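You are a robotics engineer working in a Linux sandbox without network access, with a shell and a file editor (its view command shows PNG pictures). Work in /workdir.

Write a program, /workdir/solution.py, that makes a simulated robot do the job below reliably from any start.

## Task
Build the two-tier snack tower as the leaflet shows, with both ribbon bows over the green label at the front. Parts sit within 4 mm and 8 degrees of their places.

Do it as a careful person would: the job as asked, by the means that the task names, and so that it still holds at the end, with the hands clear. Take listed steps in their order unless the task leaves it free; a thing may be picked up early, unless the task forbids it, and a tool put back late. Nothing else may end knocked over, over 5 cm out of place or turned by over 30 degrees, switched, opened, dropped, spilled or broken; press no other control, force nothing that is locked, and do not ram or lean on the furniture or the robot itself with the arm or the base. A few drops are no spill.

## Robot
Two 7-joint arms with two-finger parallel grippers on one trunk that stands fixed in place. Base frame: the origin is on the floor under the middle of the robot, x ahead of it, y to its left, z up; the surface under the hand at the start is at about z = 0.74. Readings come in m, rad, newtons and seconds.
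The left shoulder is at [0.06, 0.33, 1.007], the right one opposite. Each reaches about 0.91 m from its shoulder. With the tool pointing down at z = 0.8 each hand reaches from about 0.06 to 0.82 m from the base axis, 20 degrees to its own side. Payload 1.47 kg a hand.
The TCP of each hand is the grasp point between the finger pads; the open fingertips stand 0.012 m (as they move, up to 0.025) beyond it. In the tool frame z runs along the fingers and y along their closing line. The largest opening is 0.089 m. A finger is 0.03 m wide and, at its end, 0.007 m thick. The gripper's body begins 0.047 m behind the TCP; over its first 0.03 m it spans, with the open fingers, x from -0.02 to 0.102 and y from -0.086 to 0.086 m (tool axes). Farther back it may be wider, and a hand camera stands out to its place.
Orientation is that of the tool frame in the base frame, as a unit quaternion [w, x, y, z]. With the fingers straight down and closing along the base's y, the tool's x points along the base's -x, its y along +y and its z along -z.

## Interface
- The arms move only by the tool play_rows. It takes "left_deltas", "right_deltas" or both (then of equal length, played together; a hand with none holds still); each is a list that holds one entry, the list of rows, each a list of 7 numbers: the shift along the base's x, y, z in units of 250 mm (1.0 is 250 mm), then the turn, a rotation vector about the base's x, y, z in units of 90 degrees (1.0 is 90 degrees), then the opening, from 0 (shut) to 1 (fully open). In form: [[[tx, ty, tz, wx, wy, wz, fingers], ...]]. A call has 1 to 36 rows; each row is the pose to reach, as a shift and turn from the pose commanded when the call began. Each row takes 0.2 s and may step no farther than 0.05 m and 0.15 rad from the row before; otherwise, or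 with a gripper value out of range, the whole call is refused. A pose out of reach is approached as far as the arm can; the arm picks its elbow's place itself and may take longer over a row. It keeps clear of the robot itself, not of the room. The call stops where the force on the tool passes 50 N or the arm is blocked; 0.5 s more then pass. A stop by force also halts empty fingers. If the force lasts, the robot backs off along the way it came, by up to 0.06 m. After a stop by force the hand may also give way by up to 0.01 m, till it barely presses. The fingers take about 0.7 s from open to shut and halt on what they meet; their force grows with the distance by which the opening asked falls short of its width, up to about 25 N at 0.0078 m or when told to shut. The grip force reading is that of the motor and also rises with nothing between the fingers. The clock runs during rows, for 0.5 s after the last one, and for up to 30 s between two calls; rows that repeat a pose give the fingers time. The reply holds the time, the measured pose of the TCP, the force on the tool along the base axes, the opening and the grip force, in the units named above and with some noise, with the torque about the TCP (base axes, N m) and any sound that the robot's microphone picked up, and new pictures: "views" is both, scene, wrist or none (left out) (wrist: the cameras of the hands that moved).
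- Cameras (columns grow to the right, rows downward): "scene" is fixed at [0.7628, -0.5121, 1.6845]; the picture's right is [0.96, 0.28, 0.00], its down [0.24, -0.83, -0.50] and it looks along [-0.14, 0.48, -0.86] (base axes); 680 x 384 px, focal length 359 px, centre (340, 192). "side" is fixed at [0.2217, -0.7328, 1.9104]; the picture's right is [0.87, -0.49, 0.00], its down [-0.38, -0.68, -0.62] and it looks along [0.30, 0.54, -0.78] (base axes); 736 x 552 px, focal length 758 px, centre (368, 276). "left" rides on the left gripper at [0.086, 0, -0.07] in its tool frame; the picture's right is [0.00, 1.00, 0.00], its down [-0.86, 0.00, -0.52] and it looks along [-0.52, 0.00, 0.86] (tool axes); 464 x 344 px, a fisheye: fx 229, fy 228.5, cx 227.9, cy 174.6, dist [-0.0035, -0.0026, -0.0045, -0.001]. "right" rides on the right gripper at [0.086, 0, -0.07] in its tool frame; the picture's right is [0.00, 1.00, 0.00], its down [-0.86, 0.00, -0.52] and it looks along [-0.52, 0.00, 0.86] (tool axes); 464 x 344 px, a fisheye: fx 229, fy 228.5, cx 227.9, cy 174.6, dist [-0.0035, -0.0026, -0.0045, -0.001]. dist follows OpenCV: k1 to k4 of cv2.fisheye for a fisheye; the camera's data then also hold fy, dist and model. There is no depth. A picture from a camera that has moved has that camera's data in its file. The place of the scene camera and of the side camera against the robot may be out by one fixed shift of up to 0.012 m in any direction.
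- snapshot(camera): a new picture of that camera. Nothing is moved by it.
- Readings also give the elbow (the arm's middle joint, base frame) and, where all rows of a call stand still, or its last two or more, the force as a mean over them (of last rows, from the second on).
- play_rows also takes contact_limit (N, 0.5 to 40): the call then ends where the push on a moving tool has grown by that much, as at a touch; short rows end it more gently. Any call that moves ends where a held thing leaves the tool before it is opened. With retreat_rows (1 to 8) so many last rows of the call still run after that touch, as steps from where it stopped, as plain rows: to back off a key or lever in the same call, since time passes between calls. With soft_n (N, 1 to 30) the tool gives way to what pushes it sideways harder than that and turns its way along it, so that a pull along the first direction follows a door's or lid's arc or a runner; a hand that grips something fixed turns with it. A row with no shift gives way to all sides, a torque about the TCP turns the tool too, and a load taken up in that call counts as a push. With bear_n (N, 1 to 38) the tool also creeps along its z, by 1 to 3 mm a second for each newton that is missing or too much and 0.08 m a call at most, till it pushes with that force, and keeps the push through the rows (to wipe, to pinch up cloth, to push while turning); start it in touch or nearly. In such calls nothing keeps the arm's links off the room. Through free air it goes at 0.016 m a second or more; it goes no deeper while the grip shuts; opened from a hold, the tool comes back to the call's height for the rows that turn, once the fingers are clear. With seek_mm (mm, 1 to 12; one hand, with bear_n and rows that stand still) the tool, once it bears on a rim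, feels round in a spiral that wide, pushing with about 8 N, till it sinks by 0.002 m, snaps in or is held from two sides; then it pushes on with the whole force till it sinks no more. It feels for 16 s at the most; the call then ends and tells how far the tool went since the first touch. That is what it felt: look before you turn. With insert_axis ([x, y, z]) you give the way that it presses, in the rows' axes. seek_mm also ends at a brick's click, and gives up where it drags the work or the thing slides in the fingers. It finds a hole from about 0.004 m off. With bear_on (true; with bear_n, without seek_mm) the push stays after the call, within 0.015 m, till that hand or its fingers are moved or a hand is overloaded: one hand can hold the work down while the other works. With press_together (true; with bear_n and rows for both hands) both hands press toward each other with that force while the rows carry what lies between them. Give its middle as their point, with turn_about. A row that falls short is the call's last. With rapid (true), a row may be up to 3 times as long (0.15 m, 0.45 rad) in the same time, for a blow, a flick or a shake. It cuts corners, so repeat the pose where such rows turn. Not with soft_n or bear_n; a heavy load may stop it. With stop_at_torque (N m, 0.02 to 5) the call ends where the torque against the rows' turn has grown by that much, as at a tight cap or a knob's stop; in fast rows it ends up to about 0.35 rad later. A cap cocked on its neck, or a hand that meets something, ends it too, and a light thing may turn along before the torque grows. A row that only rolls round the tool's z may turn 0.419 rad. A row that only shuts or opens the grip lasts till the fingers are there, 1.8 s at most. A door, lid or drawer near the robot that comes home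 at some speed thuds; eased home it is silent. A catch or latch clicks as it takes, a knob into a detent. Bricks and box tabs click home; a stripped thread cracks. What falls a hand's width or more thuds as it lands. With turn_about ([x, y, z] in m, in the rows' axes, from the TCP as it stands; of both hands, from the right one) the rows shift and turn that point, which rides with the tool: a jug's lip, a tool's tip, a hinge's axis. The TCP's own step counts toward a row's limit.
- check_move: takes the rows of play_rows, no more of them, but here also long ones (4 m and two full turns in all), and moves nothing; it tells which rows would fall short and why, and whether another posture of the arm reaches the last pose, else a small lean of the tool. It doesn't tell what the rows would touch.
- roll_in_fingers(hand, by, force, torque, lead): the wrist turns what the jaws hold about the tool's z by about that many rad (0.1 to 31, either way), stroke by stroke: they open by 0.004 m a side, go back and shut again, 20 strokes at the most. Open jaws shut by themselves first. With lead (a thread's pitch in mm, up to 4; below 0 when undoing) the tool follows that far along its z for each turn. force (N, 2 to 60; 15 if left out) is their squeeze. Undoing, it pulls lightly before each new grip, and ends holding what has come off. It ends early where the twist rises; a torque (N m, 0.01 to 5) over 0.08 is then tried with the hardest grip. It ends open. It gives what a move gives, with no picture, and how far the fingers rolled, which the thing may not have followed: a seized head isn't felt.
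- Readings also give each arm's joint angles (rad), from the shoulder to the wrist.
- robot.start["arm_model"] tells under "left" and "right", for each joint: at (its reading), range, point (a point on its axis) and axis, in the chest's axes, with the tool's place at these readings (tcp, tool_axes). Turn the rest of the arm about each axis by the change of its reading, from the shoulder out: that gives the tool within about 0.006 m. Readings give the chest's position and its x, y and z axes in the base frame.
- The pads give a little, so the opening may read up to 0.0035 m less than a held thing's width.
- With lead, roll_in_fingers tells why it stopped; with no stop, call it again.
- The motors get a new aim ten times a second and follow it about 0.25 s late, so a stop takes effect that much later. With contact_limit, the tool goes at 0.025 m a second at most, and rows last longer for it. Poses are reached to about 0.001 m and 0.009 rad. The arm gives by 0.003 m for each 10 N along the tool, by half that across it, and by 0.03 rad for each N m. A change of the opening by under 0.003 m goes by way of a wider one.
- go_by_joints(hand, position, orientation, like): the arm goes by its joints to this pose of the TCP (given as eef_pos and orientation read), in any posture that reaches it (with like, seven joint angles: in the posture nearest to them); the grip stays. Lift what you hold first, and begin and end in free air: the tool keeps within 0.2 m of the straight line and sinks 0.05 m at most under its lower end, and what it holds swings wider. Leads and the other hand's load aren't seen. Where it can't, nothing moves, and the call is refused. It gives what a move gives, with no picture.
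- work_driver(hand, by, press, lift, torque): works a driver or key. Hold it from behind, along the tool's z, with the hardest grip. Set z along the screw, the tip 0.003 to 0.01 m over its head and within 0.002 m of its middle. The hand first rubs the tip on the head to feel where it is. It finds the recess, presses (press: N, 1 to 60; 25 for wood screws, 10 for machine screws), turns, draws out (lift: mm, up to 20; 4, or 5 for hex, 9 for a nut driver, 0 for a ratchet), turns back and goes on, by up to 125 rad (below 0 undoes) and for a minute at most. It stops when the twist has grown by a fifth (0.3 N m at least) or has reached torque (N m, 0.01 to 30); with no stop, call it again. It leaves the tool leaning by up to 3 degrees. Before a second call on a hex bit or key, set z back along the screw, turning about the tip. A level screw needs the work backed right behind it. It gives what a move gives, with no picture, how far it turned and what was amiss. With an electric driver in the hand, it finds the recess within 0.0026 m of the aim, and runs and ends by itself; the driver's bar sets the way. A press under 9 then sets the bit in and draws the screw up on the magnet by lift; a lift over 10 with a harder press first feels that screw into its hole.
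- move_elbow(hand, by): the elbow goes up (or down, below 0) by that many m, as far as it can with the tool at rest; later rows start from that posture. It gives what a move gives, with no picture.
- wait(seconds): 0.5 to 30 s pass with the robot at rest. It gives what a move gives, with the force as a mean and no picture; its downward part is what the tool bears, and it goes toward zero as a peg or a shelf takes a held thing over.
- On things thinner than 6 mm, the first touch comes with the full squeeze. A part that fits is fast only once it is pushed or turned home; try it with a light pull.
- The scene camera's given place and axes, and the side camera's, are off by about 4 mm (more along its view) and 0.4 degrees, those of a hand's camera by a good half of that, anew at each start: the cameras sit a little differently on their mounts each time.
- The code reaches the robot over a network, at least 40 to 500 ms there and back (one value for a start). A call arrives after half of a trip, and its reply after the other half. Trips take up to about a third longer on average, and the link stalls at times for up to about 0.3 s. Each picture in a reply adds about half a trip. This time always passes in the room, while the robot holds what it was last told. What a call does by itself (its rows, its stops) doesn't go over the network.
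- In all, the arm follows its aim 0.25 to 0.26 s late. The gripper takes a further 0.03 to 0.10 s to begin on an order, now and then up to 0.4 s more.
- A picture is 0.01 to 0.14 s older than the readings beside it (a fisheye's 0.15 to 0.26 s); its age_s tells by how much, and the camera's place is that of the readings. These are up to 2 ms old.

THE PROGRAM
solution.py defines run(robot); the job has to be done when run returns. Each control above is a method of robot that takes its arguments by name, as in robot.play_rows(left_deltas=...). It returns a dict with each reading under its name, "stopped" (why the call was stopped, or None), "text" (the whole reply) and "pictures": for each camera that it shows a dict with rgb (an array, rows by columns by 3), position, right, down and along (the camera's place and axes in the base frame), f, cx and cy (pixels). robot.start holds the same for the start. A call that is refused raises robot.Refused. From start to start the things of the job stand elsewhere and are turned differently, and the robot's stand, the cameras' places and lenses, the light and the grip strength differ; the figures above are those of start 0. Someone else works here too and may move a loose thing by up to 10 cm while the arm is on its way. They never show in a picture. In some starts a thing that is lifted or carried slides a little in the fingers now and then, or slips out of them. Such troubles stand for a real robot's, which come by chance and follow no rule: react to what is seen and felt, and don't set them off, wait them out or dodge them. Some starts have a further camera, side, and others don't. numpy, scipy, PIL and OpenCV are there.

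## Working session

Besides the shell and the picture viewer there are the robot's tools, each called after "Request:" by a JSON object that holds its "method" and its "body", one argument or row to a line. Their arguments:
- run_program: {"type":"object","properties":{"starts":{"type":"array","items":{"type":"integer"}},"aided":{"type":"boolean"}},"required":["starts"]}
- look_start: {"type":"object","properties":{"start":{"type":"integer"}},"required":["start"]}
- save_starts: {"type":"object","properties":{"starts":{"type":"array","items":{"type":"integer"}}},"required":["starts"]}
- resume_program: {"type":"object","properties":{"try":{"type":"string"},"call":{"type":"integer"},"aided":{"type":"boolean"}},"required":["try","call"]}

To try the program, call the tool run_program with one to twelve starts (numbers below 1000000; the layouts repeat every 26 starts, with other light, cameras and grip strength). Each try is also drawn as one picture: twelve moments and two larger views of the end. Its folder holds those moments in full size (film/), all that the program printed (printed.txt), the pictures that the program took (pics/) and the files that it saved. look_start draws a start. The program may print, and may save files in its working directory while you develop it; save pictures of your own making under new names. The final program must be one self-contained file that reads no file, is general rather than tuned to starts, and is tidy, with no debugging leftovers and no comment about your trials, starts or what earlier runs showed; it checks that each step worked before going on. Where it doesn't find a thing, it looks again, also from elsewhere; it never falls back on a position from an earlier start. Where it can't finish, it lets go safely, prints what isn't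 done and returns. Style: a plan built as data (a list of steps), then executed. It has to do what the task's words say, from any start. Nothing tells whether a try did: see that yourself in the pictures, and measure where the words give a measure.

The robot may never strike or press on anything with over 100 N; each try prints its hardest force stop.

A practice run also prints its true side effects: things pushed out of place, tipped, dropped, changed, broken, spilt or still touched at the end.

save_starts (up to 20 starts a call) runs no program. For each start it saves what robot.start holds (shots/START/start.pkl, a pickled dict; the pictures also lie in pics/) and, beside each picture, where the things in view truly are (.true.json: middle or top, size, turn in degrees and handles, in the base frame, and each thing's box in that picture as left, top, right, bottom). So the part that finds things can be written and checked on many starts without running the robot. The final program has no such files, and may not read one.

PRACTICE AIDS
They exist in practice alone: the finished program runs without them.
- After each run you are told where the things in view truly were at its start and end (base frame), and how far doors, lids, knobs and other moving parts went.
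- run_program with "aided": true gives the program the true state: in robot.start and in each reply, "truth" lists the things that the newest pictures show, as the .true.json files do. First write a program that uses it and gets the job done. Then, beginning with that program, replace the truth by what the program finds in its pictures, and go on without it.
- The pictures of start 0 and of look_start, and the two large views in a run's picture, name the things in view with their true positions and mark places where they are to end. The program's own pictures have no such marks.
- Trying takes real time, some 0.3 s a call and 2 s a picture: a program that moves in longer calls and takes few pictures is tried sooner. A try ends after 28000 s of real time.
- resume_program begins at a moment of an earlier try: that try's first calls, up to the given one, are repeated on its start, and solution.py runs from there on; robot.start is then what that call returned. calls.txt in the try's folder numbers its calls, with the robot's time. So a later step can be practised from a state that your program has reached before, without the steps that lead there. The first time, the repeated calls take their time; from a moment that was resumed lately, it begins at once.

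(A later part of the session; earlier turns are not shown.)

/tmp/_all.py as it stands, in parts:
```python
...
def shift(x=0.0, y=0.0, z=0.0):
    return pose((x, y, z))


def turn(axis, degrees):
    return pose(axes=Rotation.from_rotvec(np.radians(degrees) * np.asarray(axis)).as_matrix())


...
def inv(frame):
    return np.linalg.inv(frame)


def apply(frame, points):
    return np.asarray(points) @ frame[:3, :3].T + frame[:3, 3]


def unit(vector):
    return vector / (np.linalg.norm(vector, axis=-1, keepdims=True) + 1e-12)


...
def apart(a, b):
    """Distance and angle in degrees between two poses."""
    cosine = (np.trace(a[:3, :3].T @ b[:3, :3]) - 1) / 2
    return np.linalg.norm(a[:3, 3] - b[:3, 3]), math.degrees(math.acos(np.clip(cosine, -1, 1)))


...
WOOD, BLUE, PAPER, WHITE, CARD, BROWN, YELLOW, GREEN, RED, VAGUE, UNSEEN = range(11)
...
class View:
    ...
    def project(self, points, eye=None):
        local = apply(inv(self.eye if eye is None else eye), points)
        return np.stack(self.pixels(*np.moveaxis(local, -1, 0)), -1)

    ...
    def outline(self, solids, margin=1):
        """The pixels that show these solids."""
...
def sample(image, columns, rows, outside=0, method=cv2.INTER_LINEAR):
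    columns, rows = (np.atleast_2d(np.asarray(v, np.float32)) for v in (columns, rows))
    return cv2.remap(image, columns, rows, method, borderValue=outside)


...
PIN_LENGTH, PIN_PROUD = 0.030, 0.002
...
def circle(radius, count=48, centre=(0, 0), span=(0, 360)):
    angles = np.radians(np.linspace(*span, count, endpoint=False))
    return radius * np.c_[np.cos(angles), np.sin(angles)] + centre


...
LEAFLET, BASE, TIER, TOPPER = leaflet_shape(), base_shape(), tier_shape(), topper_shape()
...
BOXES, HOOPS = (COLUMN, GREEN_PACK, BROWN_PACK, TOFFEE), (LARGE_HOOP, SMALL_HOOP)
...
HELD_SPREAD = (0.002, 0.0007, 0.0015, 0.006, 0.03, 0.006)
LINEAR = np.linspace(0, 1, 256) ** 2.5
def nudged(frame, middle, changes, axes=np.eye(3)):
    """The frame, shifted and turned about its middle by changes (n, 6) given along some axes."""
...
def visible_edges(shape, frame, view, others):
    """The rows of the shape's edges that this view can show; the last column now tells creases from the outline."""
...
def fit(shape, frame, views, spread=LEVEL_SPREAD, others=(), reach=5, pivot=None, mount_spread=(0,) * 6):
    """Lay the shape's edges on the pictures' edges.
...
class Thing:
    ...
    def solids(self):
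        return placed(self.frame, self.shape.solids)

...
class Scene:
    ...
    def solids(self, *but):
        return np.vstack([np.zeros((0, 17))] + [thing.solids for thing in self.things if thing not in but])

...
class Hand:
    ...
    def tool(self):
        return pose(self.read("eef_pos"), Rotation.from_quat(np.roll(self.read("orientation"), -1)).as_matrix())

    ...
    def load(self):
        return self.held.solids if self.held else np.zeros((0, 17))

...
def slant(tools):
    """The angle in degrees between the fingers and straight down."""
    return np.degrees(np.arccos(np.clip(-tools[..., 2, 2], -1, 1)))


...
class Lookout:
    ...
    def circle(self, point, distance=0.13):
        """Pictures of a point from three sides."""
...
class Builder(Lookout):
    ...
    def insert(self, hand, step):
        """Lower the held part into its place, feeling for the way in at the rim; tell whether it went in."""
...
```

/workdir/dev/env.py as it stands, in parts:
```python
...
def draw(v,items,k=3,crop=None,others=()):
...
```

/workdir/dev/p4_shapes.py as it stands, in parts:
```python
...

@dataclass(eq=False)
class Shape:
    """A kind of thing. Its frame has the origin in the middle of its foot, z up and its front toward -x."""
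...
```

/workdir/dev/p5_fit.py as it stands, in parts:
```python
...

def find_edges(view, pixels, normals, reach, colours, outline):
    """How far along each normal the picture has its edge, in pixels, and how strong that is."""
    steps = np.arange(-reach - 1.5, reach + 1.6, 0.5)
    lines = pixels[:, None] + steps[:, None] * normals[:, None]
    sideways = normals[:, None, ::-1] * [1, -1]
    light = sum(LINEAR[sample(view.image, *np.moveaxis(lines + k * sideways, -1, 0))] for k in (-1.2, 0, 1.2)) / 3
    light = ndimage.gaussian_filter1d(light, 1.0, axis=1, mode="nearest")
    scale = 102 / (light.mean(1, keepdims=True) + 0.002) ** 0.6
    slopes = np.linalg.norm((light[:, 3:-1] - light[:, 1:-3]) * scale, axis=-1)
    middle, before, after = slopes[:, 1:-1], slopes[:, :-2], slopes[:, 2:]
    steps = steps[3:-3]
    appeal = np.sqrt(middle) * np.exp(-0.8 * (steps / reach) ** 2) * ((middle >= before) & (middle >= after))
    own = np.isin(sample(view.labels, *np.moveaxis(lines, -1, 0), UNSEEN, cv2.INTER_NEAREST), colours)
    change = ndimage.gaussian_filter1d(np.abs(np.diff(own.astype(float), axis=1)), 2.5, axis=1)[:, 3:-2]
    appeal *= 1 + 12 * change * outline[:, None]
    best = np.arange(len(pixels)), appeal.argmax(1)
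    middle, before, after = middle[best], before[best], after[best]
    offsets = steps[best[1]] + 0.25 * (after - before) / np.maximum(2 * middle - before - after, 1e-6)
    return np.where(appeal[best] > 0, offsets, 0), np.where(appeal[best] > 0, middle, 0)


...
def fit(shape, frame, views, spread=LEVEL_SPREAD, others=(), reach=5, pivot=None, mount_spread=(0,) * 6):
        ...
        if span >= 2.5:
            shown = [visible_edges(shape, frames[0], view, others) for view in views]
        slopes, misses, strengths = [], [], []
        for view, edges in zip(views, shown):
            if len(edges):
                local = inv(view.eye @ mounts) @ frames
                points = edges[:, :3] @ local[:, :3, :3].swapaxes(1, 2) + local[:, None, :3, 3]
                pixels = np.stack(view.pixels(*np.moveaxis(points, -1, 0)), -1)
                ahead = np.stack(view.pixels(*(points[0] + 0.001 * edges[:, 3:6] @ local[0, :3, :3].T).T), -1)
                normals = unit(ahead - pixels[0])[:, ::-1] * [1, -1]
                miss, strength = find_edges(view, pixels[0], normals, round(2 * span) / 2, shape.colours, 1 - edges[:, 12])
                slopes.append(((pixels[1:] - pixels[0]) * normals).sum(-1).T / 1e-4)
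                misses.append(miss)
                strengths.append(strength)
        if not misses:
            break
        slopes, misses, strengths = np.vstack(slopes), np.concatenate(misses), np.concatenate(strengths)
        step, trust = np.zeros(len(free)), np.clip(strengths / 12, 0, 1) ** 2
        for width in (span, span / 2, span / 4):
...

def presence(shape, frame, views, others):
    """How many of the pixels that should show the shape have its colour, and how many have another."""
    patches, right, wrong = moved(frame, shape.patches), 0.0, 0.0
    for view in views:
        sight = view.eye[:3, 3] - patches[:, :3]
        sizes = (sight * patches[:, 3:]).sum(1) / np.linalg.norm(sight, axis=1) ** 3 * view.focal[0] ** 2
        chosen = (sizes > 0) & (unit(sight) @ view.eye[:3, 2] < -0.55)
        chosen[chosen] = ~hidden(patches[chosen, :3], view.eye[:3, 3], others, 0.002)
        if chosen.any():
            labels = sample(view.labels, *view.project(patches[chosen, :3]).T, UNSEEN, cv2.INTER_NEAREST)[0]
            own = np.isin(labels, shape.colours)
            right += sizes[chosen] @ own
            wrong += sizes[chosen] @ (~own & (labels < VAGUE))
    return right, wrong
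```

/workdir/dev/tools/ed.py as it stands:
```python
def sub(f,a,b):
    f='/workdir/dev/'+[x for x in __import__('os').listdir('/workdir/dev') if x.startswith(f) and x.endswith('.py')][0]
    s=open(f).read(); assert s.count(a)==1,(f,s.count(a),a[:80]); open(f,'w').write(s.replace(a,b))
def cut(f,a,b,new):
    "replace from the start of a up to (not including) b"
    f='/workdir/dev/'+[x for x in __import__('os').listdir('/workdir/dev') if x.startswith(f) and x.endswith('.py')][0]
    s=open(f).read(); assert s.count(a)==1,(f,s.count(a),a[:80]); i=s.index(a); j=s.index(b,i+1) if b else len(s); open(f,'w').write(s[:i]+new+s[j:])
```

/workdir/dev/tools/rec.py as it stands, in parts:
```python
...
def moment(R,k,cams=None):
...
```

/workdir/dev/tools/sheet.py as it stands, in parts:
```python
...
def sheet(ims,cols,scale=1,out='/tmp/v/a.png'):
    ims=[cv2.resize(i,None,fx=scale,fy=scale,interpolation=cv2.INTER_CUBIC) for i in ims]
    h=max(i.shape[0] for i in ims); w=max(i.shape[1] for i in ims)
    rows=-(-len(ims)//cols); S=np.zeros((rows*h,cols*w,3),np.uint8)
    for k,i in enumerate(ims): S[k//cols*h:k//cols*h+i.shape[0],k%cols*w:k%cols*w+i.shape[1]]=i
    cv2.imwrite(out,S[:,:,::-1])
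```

View /tmp/v/a.png

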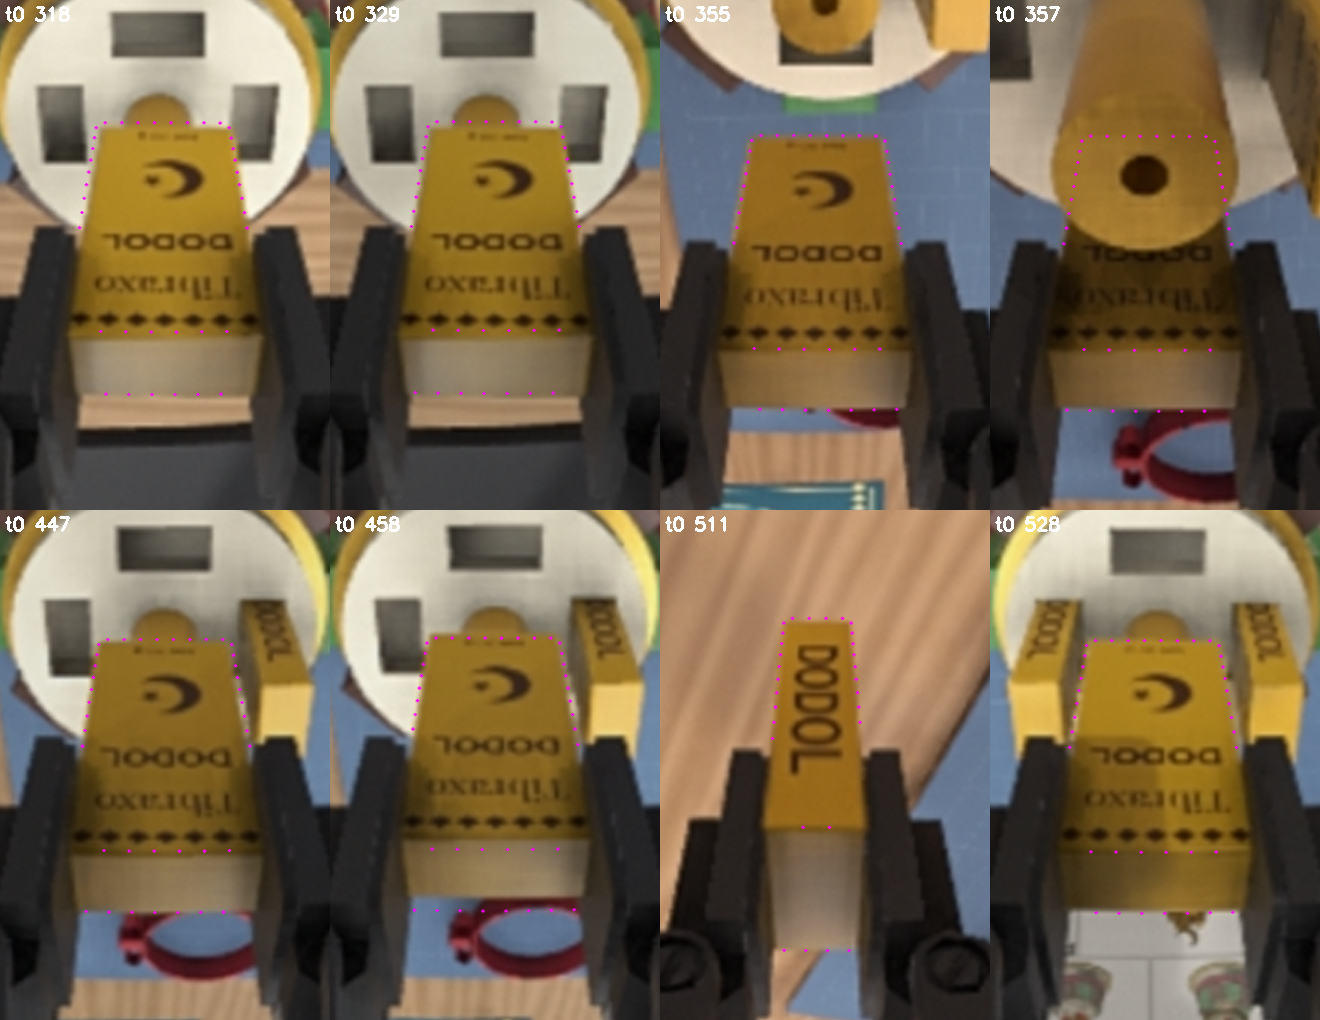

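```bash
cd /workdir/dev; python3 - <<'EOF'
import sys; sys.path.insert(0,'tools')
from ed import *
cut('p5','def find_edges(','@dataclass\nclass Fit','''def edge_normals(view, edges, frame):
    """The pixels of edge points, and the directions across the edges there."""
    pixels, ahead = (view.project(apply(frame, edges[:, :3] + way * edges[:, 3:6])) for way in (0, 0.001))
    return pixels, unit(ahead - pixels)[:, ::-1] * [1, -1]


def scan_edges(view, pixels, normals, reach, colours):
    """Every half pixel along each normal: the place and strength of an edge there, and how the colours change."""
    steps = np.arange(-reach - 1.5, reach + 1.6, 0.5)
    lines = pixels[:, None] + steps[:, None] * normals[:, None]
    sideways = normals[:, None, ::-1] * [1, -1]
    light = sum(LINEAR[sample(view.image, *np.moveaxis(lines + k * sideways, -1, 0))] for k in (-1.2, 0, 1.2)) / 3
    light = ndimage.gaussian_filter1d(light, 1.0, axis=1, mode="nearest")
    scale = 102 / (light.mean(1, keepdims=True) + 0.002) ** 0.6
    slopes = np.linalg.norm((light[:, 3:-1] - light[:, 1:-3]) * scale, axis=-1)
    middle, before, after = slopes[:, 1:-1], slopes[:, :-2], slopes[:, 2:]
    peaks = (middle >= before) & (middle >= after)
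    offsets = steps[3:-3] + peaks * 0.25 * (after - before) / np.maximum(2 * middle - before - after, 1e-6)
    own = np.isin(sample(view.labels, *np.moveaxis(lines, -1, 0), UNSEEN, cv2.INTER_NEAREST), colours)
    change = ndimage.gaussian_filter1d(np.abs(np.diff(own.astype(float), axis=1)), 2.5, axis=1)[:, 3:-2]
    return offsets, middle * peaks, change


def find_edges(view, pixels, normals, reach, colours, outline):
    """How far along each normal the picture has its edge, in pixels, and how strong that is."""
    offsets, strengths, change = scan_edges(view, pixels, normals, reach, colours)
    appeal = np.sqrt(strengths) * np.exp(-0.8 * (offsets / reach) ** 2) * (1 + 12 * change * outline[:, None])
    best = np.arange(len(pixels)), appeal.argmax(1)
    return offsets[best] * (appeal[best] > 0), strengths[best]


def edge_scores(shape, frame, frames, view, others, reach=18):
    """For many poses near a frame: how well the shape's edges would lie on the picture's, from 0 to 1."""
    edges = visible_edges(shape, frame, view, others)
    edges = edges[::len(edges) // 100 + 1]
    if not len(edges):
        return np.zeros(len(frames))
    pixels, normals = edge_normals(view, edges, frame)
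    offsets, strengths, change = scan_edges(view, pixels, normals, reach, shape.colours)
    worth = strengths ** 2 / (strengths ** 2 + 25) * np.where(edges[:, 12:], 0.7, np.clip(0.7 + 3 * change, 0, 1))
    grid = np.arange(-reach, reach + 0.1, 0.25)
    profiles = (worth[:, None] * np.exp(-((grid[:, None] - offsets[:, None]) / 0.8) ** 2)).max(-1)
    local = (inv(view.eye) @ frames).astype(np.float32)
    points = local[:, :3, :3] @ edges[:, :3].T.astype(np.float32) + local[:, :3, 3:]
    columns, rows = view.pixels(*np.moveaxis(points, 1, 0))
    moves = (columns - pixels[:, 0]) * normals[:, 0] + (rows - pixels[:, 1]) * normals[:, 1]
    return profiles[np.arange(len(edges)), np.clip((moves + reach) * 4, 0, len(grid) - 1).round().astype(int)].mean(1)


''')
sub('p5','''                ahead = np.stack(view.pixels(*(points[0] + 0.001 * edges[:, 3:6] @ local[0, :3, :3].T).T), -1)
                normals = unit(ahead - pixels[0])[:, ::-1] * [1, -1]
''','''                normals = edge_normals(view, edges, frames[0])[1]
''')
sub('p5','''def presence(''','''def fit_held(shape, frame, tool, view, others):
    """Fit a shape between the pads, where it may have slid down or swung round since it had this frame."""
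    pads, spread = tool @ shift(z=0.012), np.array(HELD_SPREAD) * ((1, 1, 1, 1, 1, 1) if shape in BOXES else (1, 1, 1, 2, 1, 4))
    middle, axes = apply(inv(frame), pads[:3, 3]), tool[:3, :3]
    down = unit(-tool[2, :3] * [1, 0, 1])
    aside, along, pitch = np.mgrid[-4:4.1:0.5, -3:15:0.5, -12:12.1:0.75].reshape(3, -1)
    changes = np.c_[(along[:, None] * down + aside[:, None] * np.cross(Y, down)) / 1000, np.outer(np.radians(pitch), Y)]
    costs = (0.06 * np.log1p(aside ** 2) + 0.05 * np.log1p((pitch / 1.5) ** 2)
             + np.where(along > 0, 0.012, 0.06) * np.log1p(along ** 2))
    start = frame
    for _ in range(2):
        frames = nudged(frame, middle, changes, axes)
        start = frames[(edge_scores(shape, start, frames, view, others) - costs).argmax()]
        sideways = np.mgrid[0:1, -1.5:1.6:0.25, 0:1, -2:2.1:0.5, 0:1, -3:3.1:0.5].reshape(6, -1).T * [0, 1e-3, 0, 0.0175, 0, 0.0175]
        frames = nudged(start, middle, sideways, axes)
        best = (edge_scores(shape, start, frames, view, others) - 0.01 * ((sideways / spread) ** 2).sum(1)).argmax()
        frame, start = nudged(frame, middle, sideways[best], axes)[0], frames[best]
    return fit(shape, start, [view], spread / 2, others, 2.5, pads)


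def presence(''')
EOF
cat > /tmp/t10.py <<'EOF'
import sys,time; sys.path.insert(0,'/workdir/dev/tools')
from rec import *
np.set_printoptions(precision=1,linewidth=200)
D=pickle.load(open('/tmp/held.pkl','rb')); stats=collections.defaultdict(list); t0=time.time(); n=0
for run,k,idx,first,R in D:
    b,h,v=moment(R,k); sh=h.held.shape
    if sh is BASE or first[0]!=sh.name: continue
    F=min((first[1]@s for s in sh.symmetries),key=lambda f:apart(f,h.held.frame)[1]); tool=h.tool; oth=b.scene.solids(); pads=tool@shift(z=.012)
    E=tool@F; ends=[np.zeros(3)]+([Z*sh.size[2]] if sh in BOXES else []); low=min(ends,key=lambda p:apply(E,p)[2])
    if sh is TOPPER: low=-Z*PIN_LENGTH
    r=fit_held(sh,E,tool,v,oth); base=(apply(inv(tool)@r.frame,low)-apply(F,low))*1e3; errs=[]
    for dz,p in ((-.003,0),(-.006,0),(-.002,4),(0,-6)):
        q=fit_held(sh,shift(z=-dz)@pads@turn(Y,p)@inv(pads)@r.frame,tool,v,oth); n+=1
        errs.append(np.linalg.norm((apply(q.frame,low)-apply(r.frame,low))[:2])*1e3)
    stats[sh.name].append([*base,*errs])
    if np.abs(base).max()>1.6 or max(errs)>1.2 or r.support<.6: print(run[-2:],k,idx,sh.name[:6],round(slant(tool)),base,round(apart(r.frame,E)[1],1),round(r.support,2),r.count,np.array(errs))
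for k,s in stats.items(): print(k,len(s),np.median(s,0),np.median(np.abs(s),0)[:3])
print((time.time()-t0)/n/1.25)
EOF
python3 /tmp/t10.py
```

```text
t0 110 1 green  15 [1.  1.1 1.1] 1.2 0.91 43 [0.1 0.1 0.5 2. ]
t0 147 0 brown  0 [-0.4 -0.6  2.1] 0.5 0.81 43 [0.  0.  0.1 3.7]
t0 149 1 brown  0 [-1.3 -0.3  1.5] 0.8 0.79 28 [0.1 0.1 4.7 3.6]
t0 166 1 brown  1 [-0.2 -0.4  0.6] 0.5 0.93 28 [0. 0. 2. 0.]
t0 185 1 brown  0 [-1.2 -0.   0. ] 0.8 0.81 27 [0.  0.  3.6 3.7]
t0 238 1 brown  0 [-1.8 -0.5  0. ] 1.0 0.84 25 [0.1 0.2 1.1 0.1]
t0 331 2 toffee 0 [-1.4  0.5 -0. ] 1.0 0.82 38 [0.  0.  4.2 0. ]
t0 357 1 toffee 1 [ 2.4 -0.8  0.4] 2.4 0.88 17 [0.5 0.  1.  7.2]
t0 458 1 toffee 0 [-0.4 -0.   3.5] 0.3 0.71 41 [0.2 0.2 0.  1.9]
t0 461 2 toffee 8 [-0.3  0.2  4. ] 0.8 1.0 42 [0.  0.  0.1 0. ]
t0 464 3 toffee 0 [-0.2 -0.   3.9] 0.5 0.76 41 [0.1 0.1 0.3 0.1]
t0 466 4 toffee 1 [-0.4 -0.1  3.2] 0.2 0.82 40 [0.2 0.  3.4 0. ]
t0 511 0 toffee 0 [-0.7  0.   0.1] 0.8 0.97 31 [0.  0.  3.4 0. ]
t0 542 1 toffee 1 [-0.2  0.2  2.7] 0.2 0.97 40 [0.1 0.1 0.2 0.1]
t0 544 2 toffee 1 [-0.3  0.5  2.4] 0.9 0.85 40 [0.  0.1 0.2 0. ]
t0 583 0 toffee 1 [-1.7  0.1 -0.5] 0.8 0.83 41 [0.  0.  0.1 0. ]
t0 585 1 toffee 1 [-0.2 -0.5 -0.5] 1.1 0.88 16 [0.4 0.4 1.2 6.5]
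t0 605 1 small  14 [-2.1 -3.1  4. ] 3.3 0.56 186 [0. 0. 0. 0.]
t0 622 0 cresce 0 [-0.  -0.2  1.5] 0.5 0.68 19 [0.8 1.2 2.9 4.7]
t0 624 1 cresce 0 [0.7 0.3 1.5] 0.7 0.65 20 [0.1 0.3 3.5 5.9]
t5 85 1 green  1 [ 0.2 -0.2  0.1] 0.5 0.9 41 [0.  0.  3.2 0. ]
t5 136 0 green  45 [2.1 0.7 1.8] 0.7 0.98 41 [0. 0. 0. 0.]
t5 191 1 brown  0 [ 2.2 -0.1 -0.1] 1.5 0.88 26 [0.  0.  2.5 3.1]
t5 208 1 brown  0 [ 0.7 -0.5  0.5] 1.0 0.92 26 [0.  0.  2.6 0. ]
t5 225 1 brown  0 [-1.  -0.3  0.5] 1.0 0.89 28 [0.  0.  4.1 0. ]
t9 50 0 card c 0 [ 2.4 -0.2 -1.3] 0.2 0.74 58 [0.1 0.1 0.2 0. ]
t9 68 0 card c 45 [ 1.   0.  -5.3] 0.7 0.83 42 [0.  0.  0.2 0. ]
t9 85 0 card c 0 [ 1.8  0.2 -3. ] 1.4 0.9 59 [0. 0. 0. 0.]
t9 97 1 card c 0 [ 1.6  0.2 -3.1] 1.3 0.92 59 [0. 0. 0. 0.]
t9 99 2 card c 1 [ 1.3  0.5 -3.2] 0.9 0.98 59 [0.2 0.2 2.9 0.1]
t9 146 0 card c 0 [ 1.8 -0.   0.5] 1.1 0.97 61 [0.  0.  0.1 0. ]
t9 148 1 card c 1 [ 2.   0.1 -0.1] 1.2 0.92 61 [0.1 0.1 0.1 0.1]
t9 165 0 green  0 [-1.6  1.2 -0. ] 0.9 0.73 41 [1.5 1.4 1.5 0. ]
t9 177 1 green  0 [-1.3  0.5 -0. ] 0.9 0.77 43 [1.7 1.7 1.7 0. ]
t9 179 2 green  1 [-1.2 -0.  -0. ] 1.0 0.67 43 [1.8 1.7 1.7 0. ]
t9 197 1 green  1 [ 3.2 -0.2  0.4] 1.5 0.77 43 [1.5 1.6 1.1 0. ]
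t9 213 0 green  0 [ 0.5 -0.6 -0.1] 0.5 0.78 41 [1.4 1.5 1.4 0. ]
t9 215 1 green  1 [ 1.5 -0.1  0. ] 0.9 0.67 36 [0.2 0.5 3.2 1. ]
19 71 1 card c 15 [-0.5  1.6  0.4] 0.7 0.76 59 [0.1 0.1 7.1 0.1]
19 90 1 green  0 [ 3.4 -0.  -0.5] 2.2 0.74 50 [0.  0.  0.2 0. ]
19 125 1 green  15 [-1.1 -0.   0.6] 0.7 0.9 49 [0.  0.  1.5 0. ]
19 144 1 green  0 [-0.7 -0.2  0.1] 0.5 0.84 43 [0.1 0.1 0.2 3. ]
19 177 0 green  60 [-0.5  0.4  1.8] 0.6 0.96 48 [0. 0. 0. 0.]
19 232 1 brown  0 [-5.7 -0.1  2. ] 2.3 0.85 26 [0.1 0.  0.4 0.1]
19 249 1 brown  0 [-1.7  0.   0.5] 0.9 0.89 27 [0.  0.1 3.5 0. ]
19 283 1 brown  0 [-1.2 -0.7  0.5] 0.9 0.73 26 [0.1 0.1 5.8 0.9]
19 340 0 toffee 1 [-0.   0.2 -0.5] 0.0 0.84 38 [0.  0.2 4.  0. ]
19 342 1 toffee 0 [-0.6  0.   0. ] 0.1 0.74 39 [0.3 0.2 3.9 4. ]
19 398 1 toffee 2 [ 2.5 -0.2 -0.1] 3.0 1.0 19 [0.6 0.6 0.4 0.8]
19 442 1 toffee 1 [ 0.8 -0.   0.5] 1.7 1.0 14 [0.2 0.2 1.2 0.4]
card column 13 [ 1.4  0.  -0.1  0.   0.   0.1  0. ] [1.4 0.2 0.6]
green pack 35 [-0.5  0.   0.2  0.   0.   0.1  0. ] [0.7 0.3 0.4]
brown pack 25 [-0.4 -0.3  0.5  0.   0.   0.1  0. ] [0.7 0.3 0.5]
large hoop 6 [ 0.3  0.1 -0.3  0.   0.   0.1  0. ] [0.4 0.1 0.3]
upper tier 13 [ 0.4 -0.1  0.3  0.   0.   0.   0. ] [0.9 0.5 0.3]
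toffee bar 26 [-0.3  0.   0.   0.1  0.1  0.3  0.1] [0.5 0.2 0.5]
small hoop 2 [-0.9 -1.4  1.2  0.   0.   0.   0. ] [1.3 1.7 2.8]
crescent topper 2 [0.3 0.1 1.5 0.4 0.7 3.2 5.3] [0.3 0.3 1.5]
0.09860970700373414
```

```bash
cd /workdir/dev; cat > /tmp/t11.py <<'EOF'
import sys,time; sys.path.insert(0,'/workdir/dev/tools')
from rec import *
D=pickle.load(open('/tmp/held.pkl','rb')); want=sys.argv[1:]; ims=[]
for w in want:
  for run,k,idx,first,R in D:
    if f'{run[-2:]}/{k}'!=w: continue
    b,h,v=moment(R,k); sh=h.held.shape
    F=min((first[1]@s for s in sh.symmetries),key=lambda f:apart(f,h.held.frame)[1]); oth=b.scene.solids()
    r=fit_held(sh,h.tool@F,h.tool,v,oth); im=draw(v,[(sh,r.frame)],3,others=oth)
    e=visible_edges(sh,h.tool@F,v,oth)
    for q in (v.project(apply(h.tool@F,e[:,:3]))+.5)*3-.5: cv2.circle(im,tuple((q*4).round().astype(int).tolist()),4,(0,255,255),-1,cv2.LINE_AA,2)
    im=im[95*3:275*3,175*3:285*3].copy(); cv2.putText(im,w,(5,20),0,.6,(255,255,255),2); ims.append(im)
sheet(ims,4)
EOF
python3 /tmp/t11.py 19/232 19/90 t9/197 t9/165 t9/50 t9/68 t5/191 t0/149
```

```text
(no output)
```

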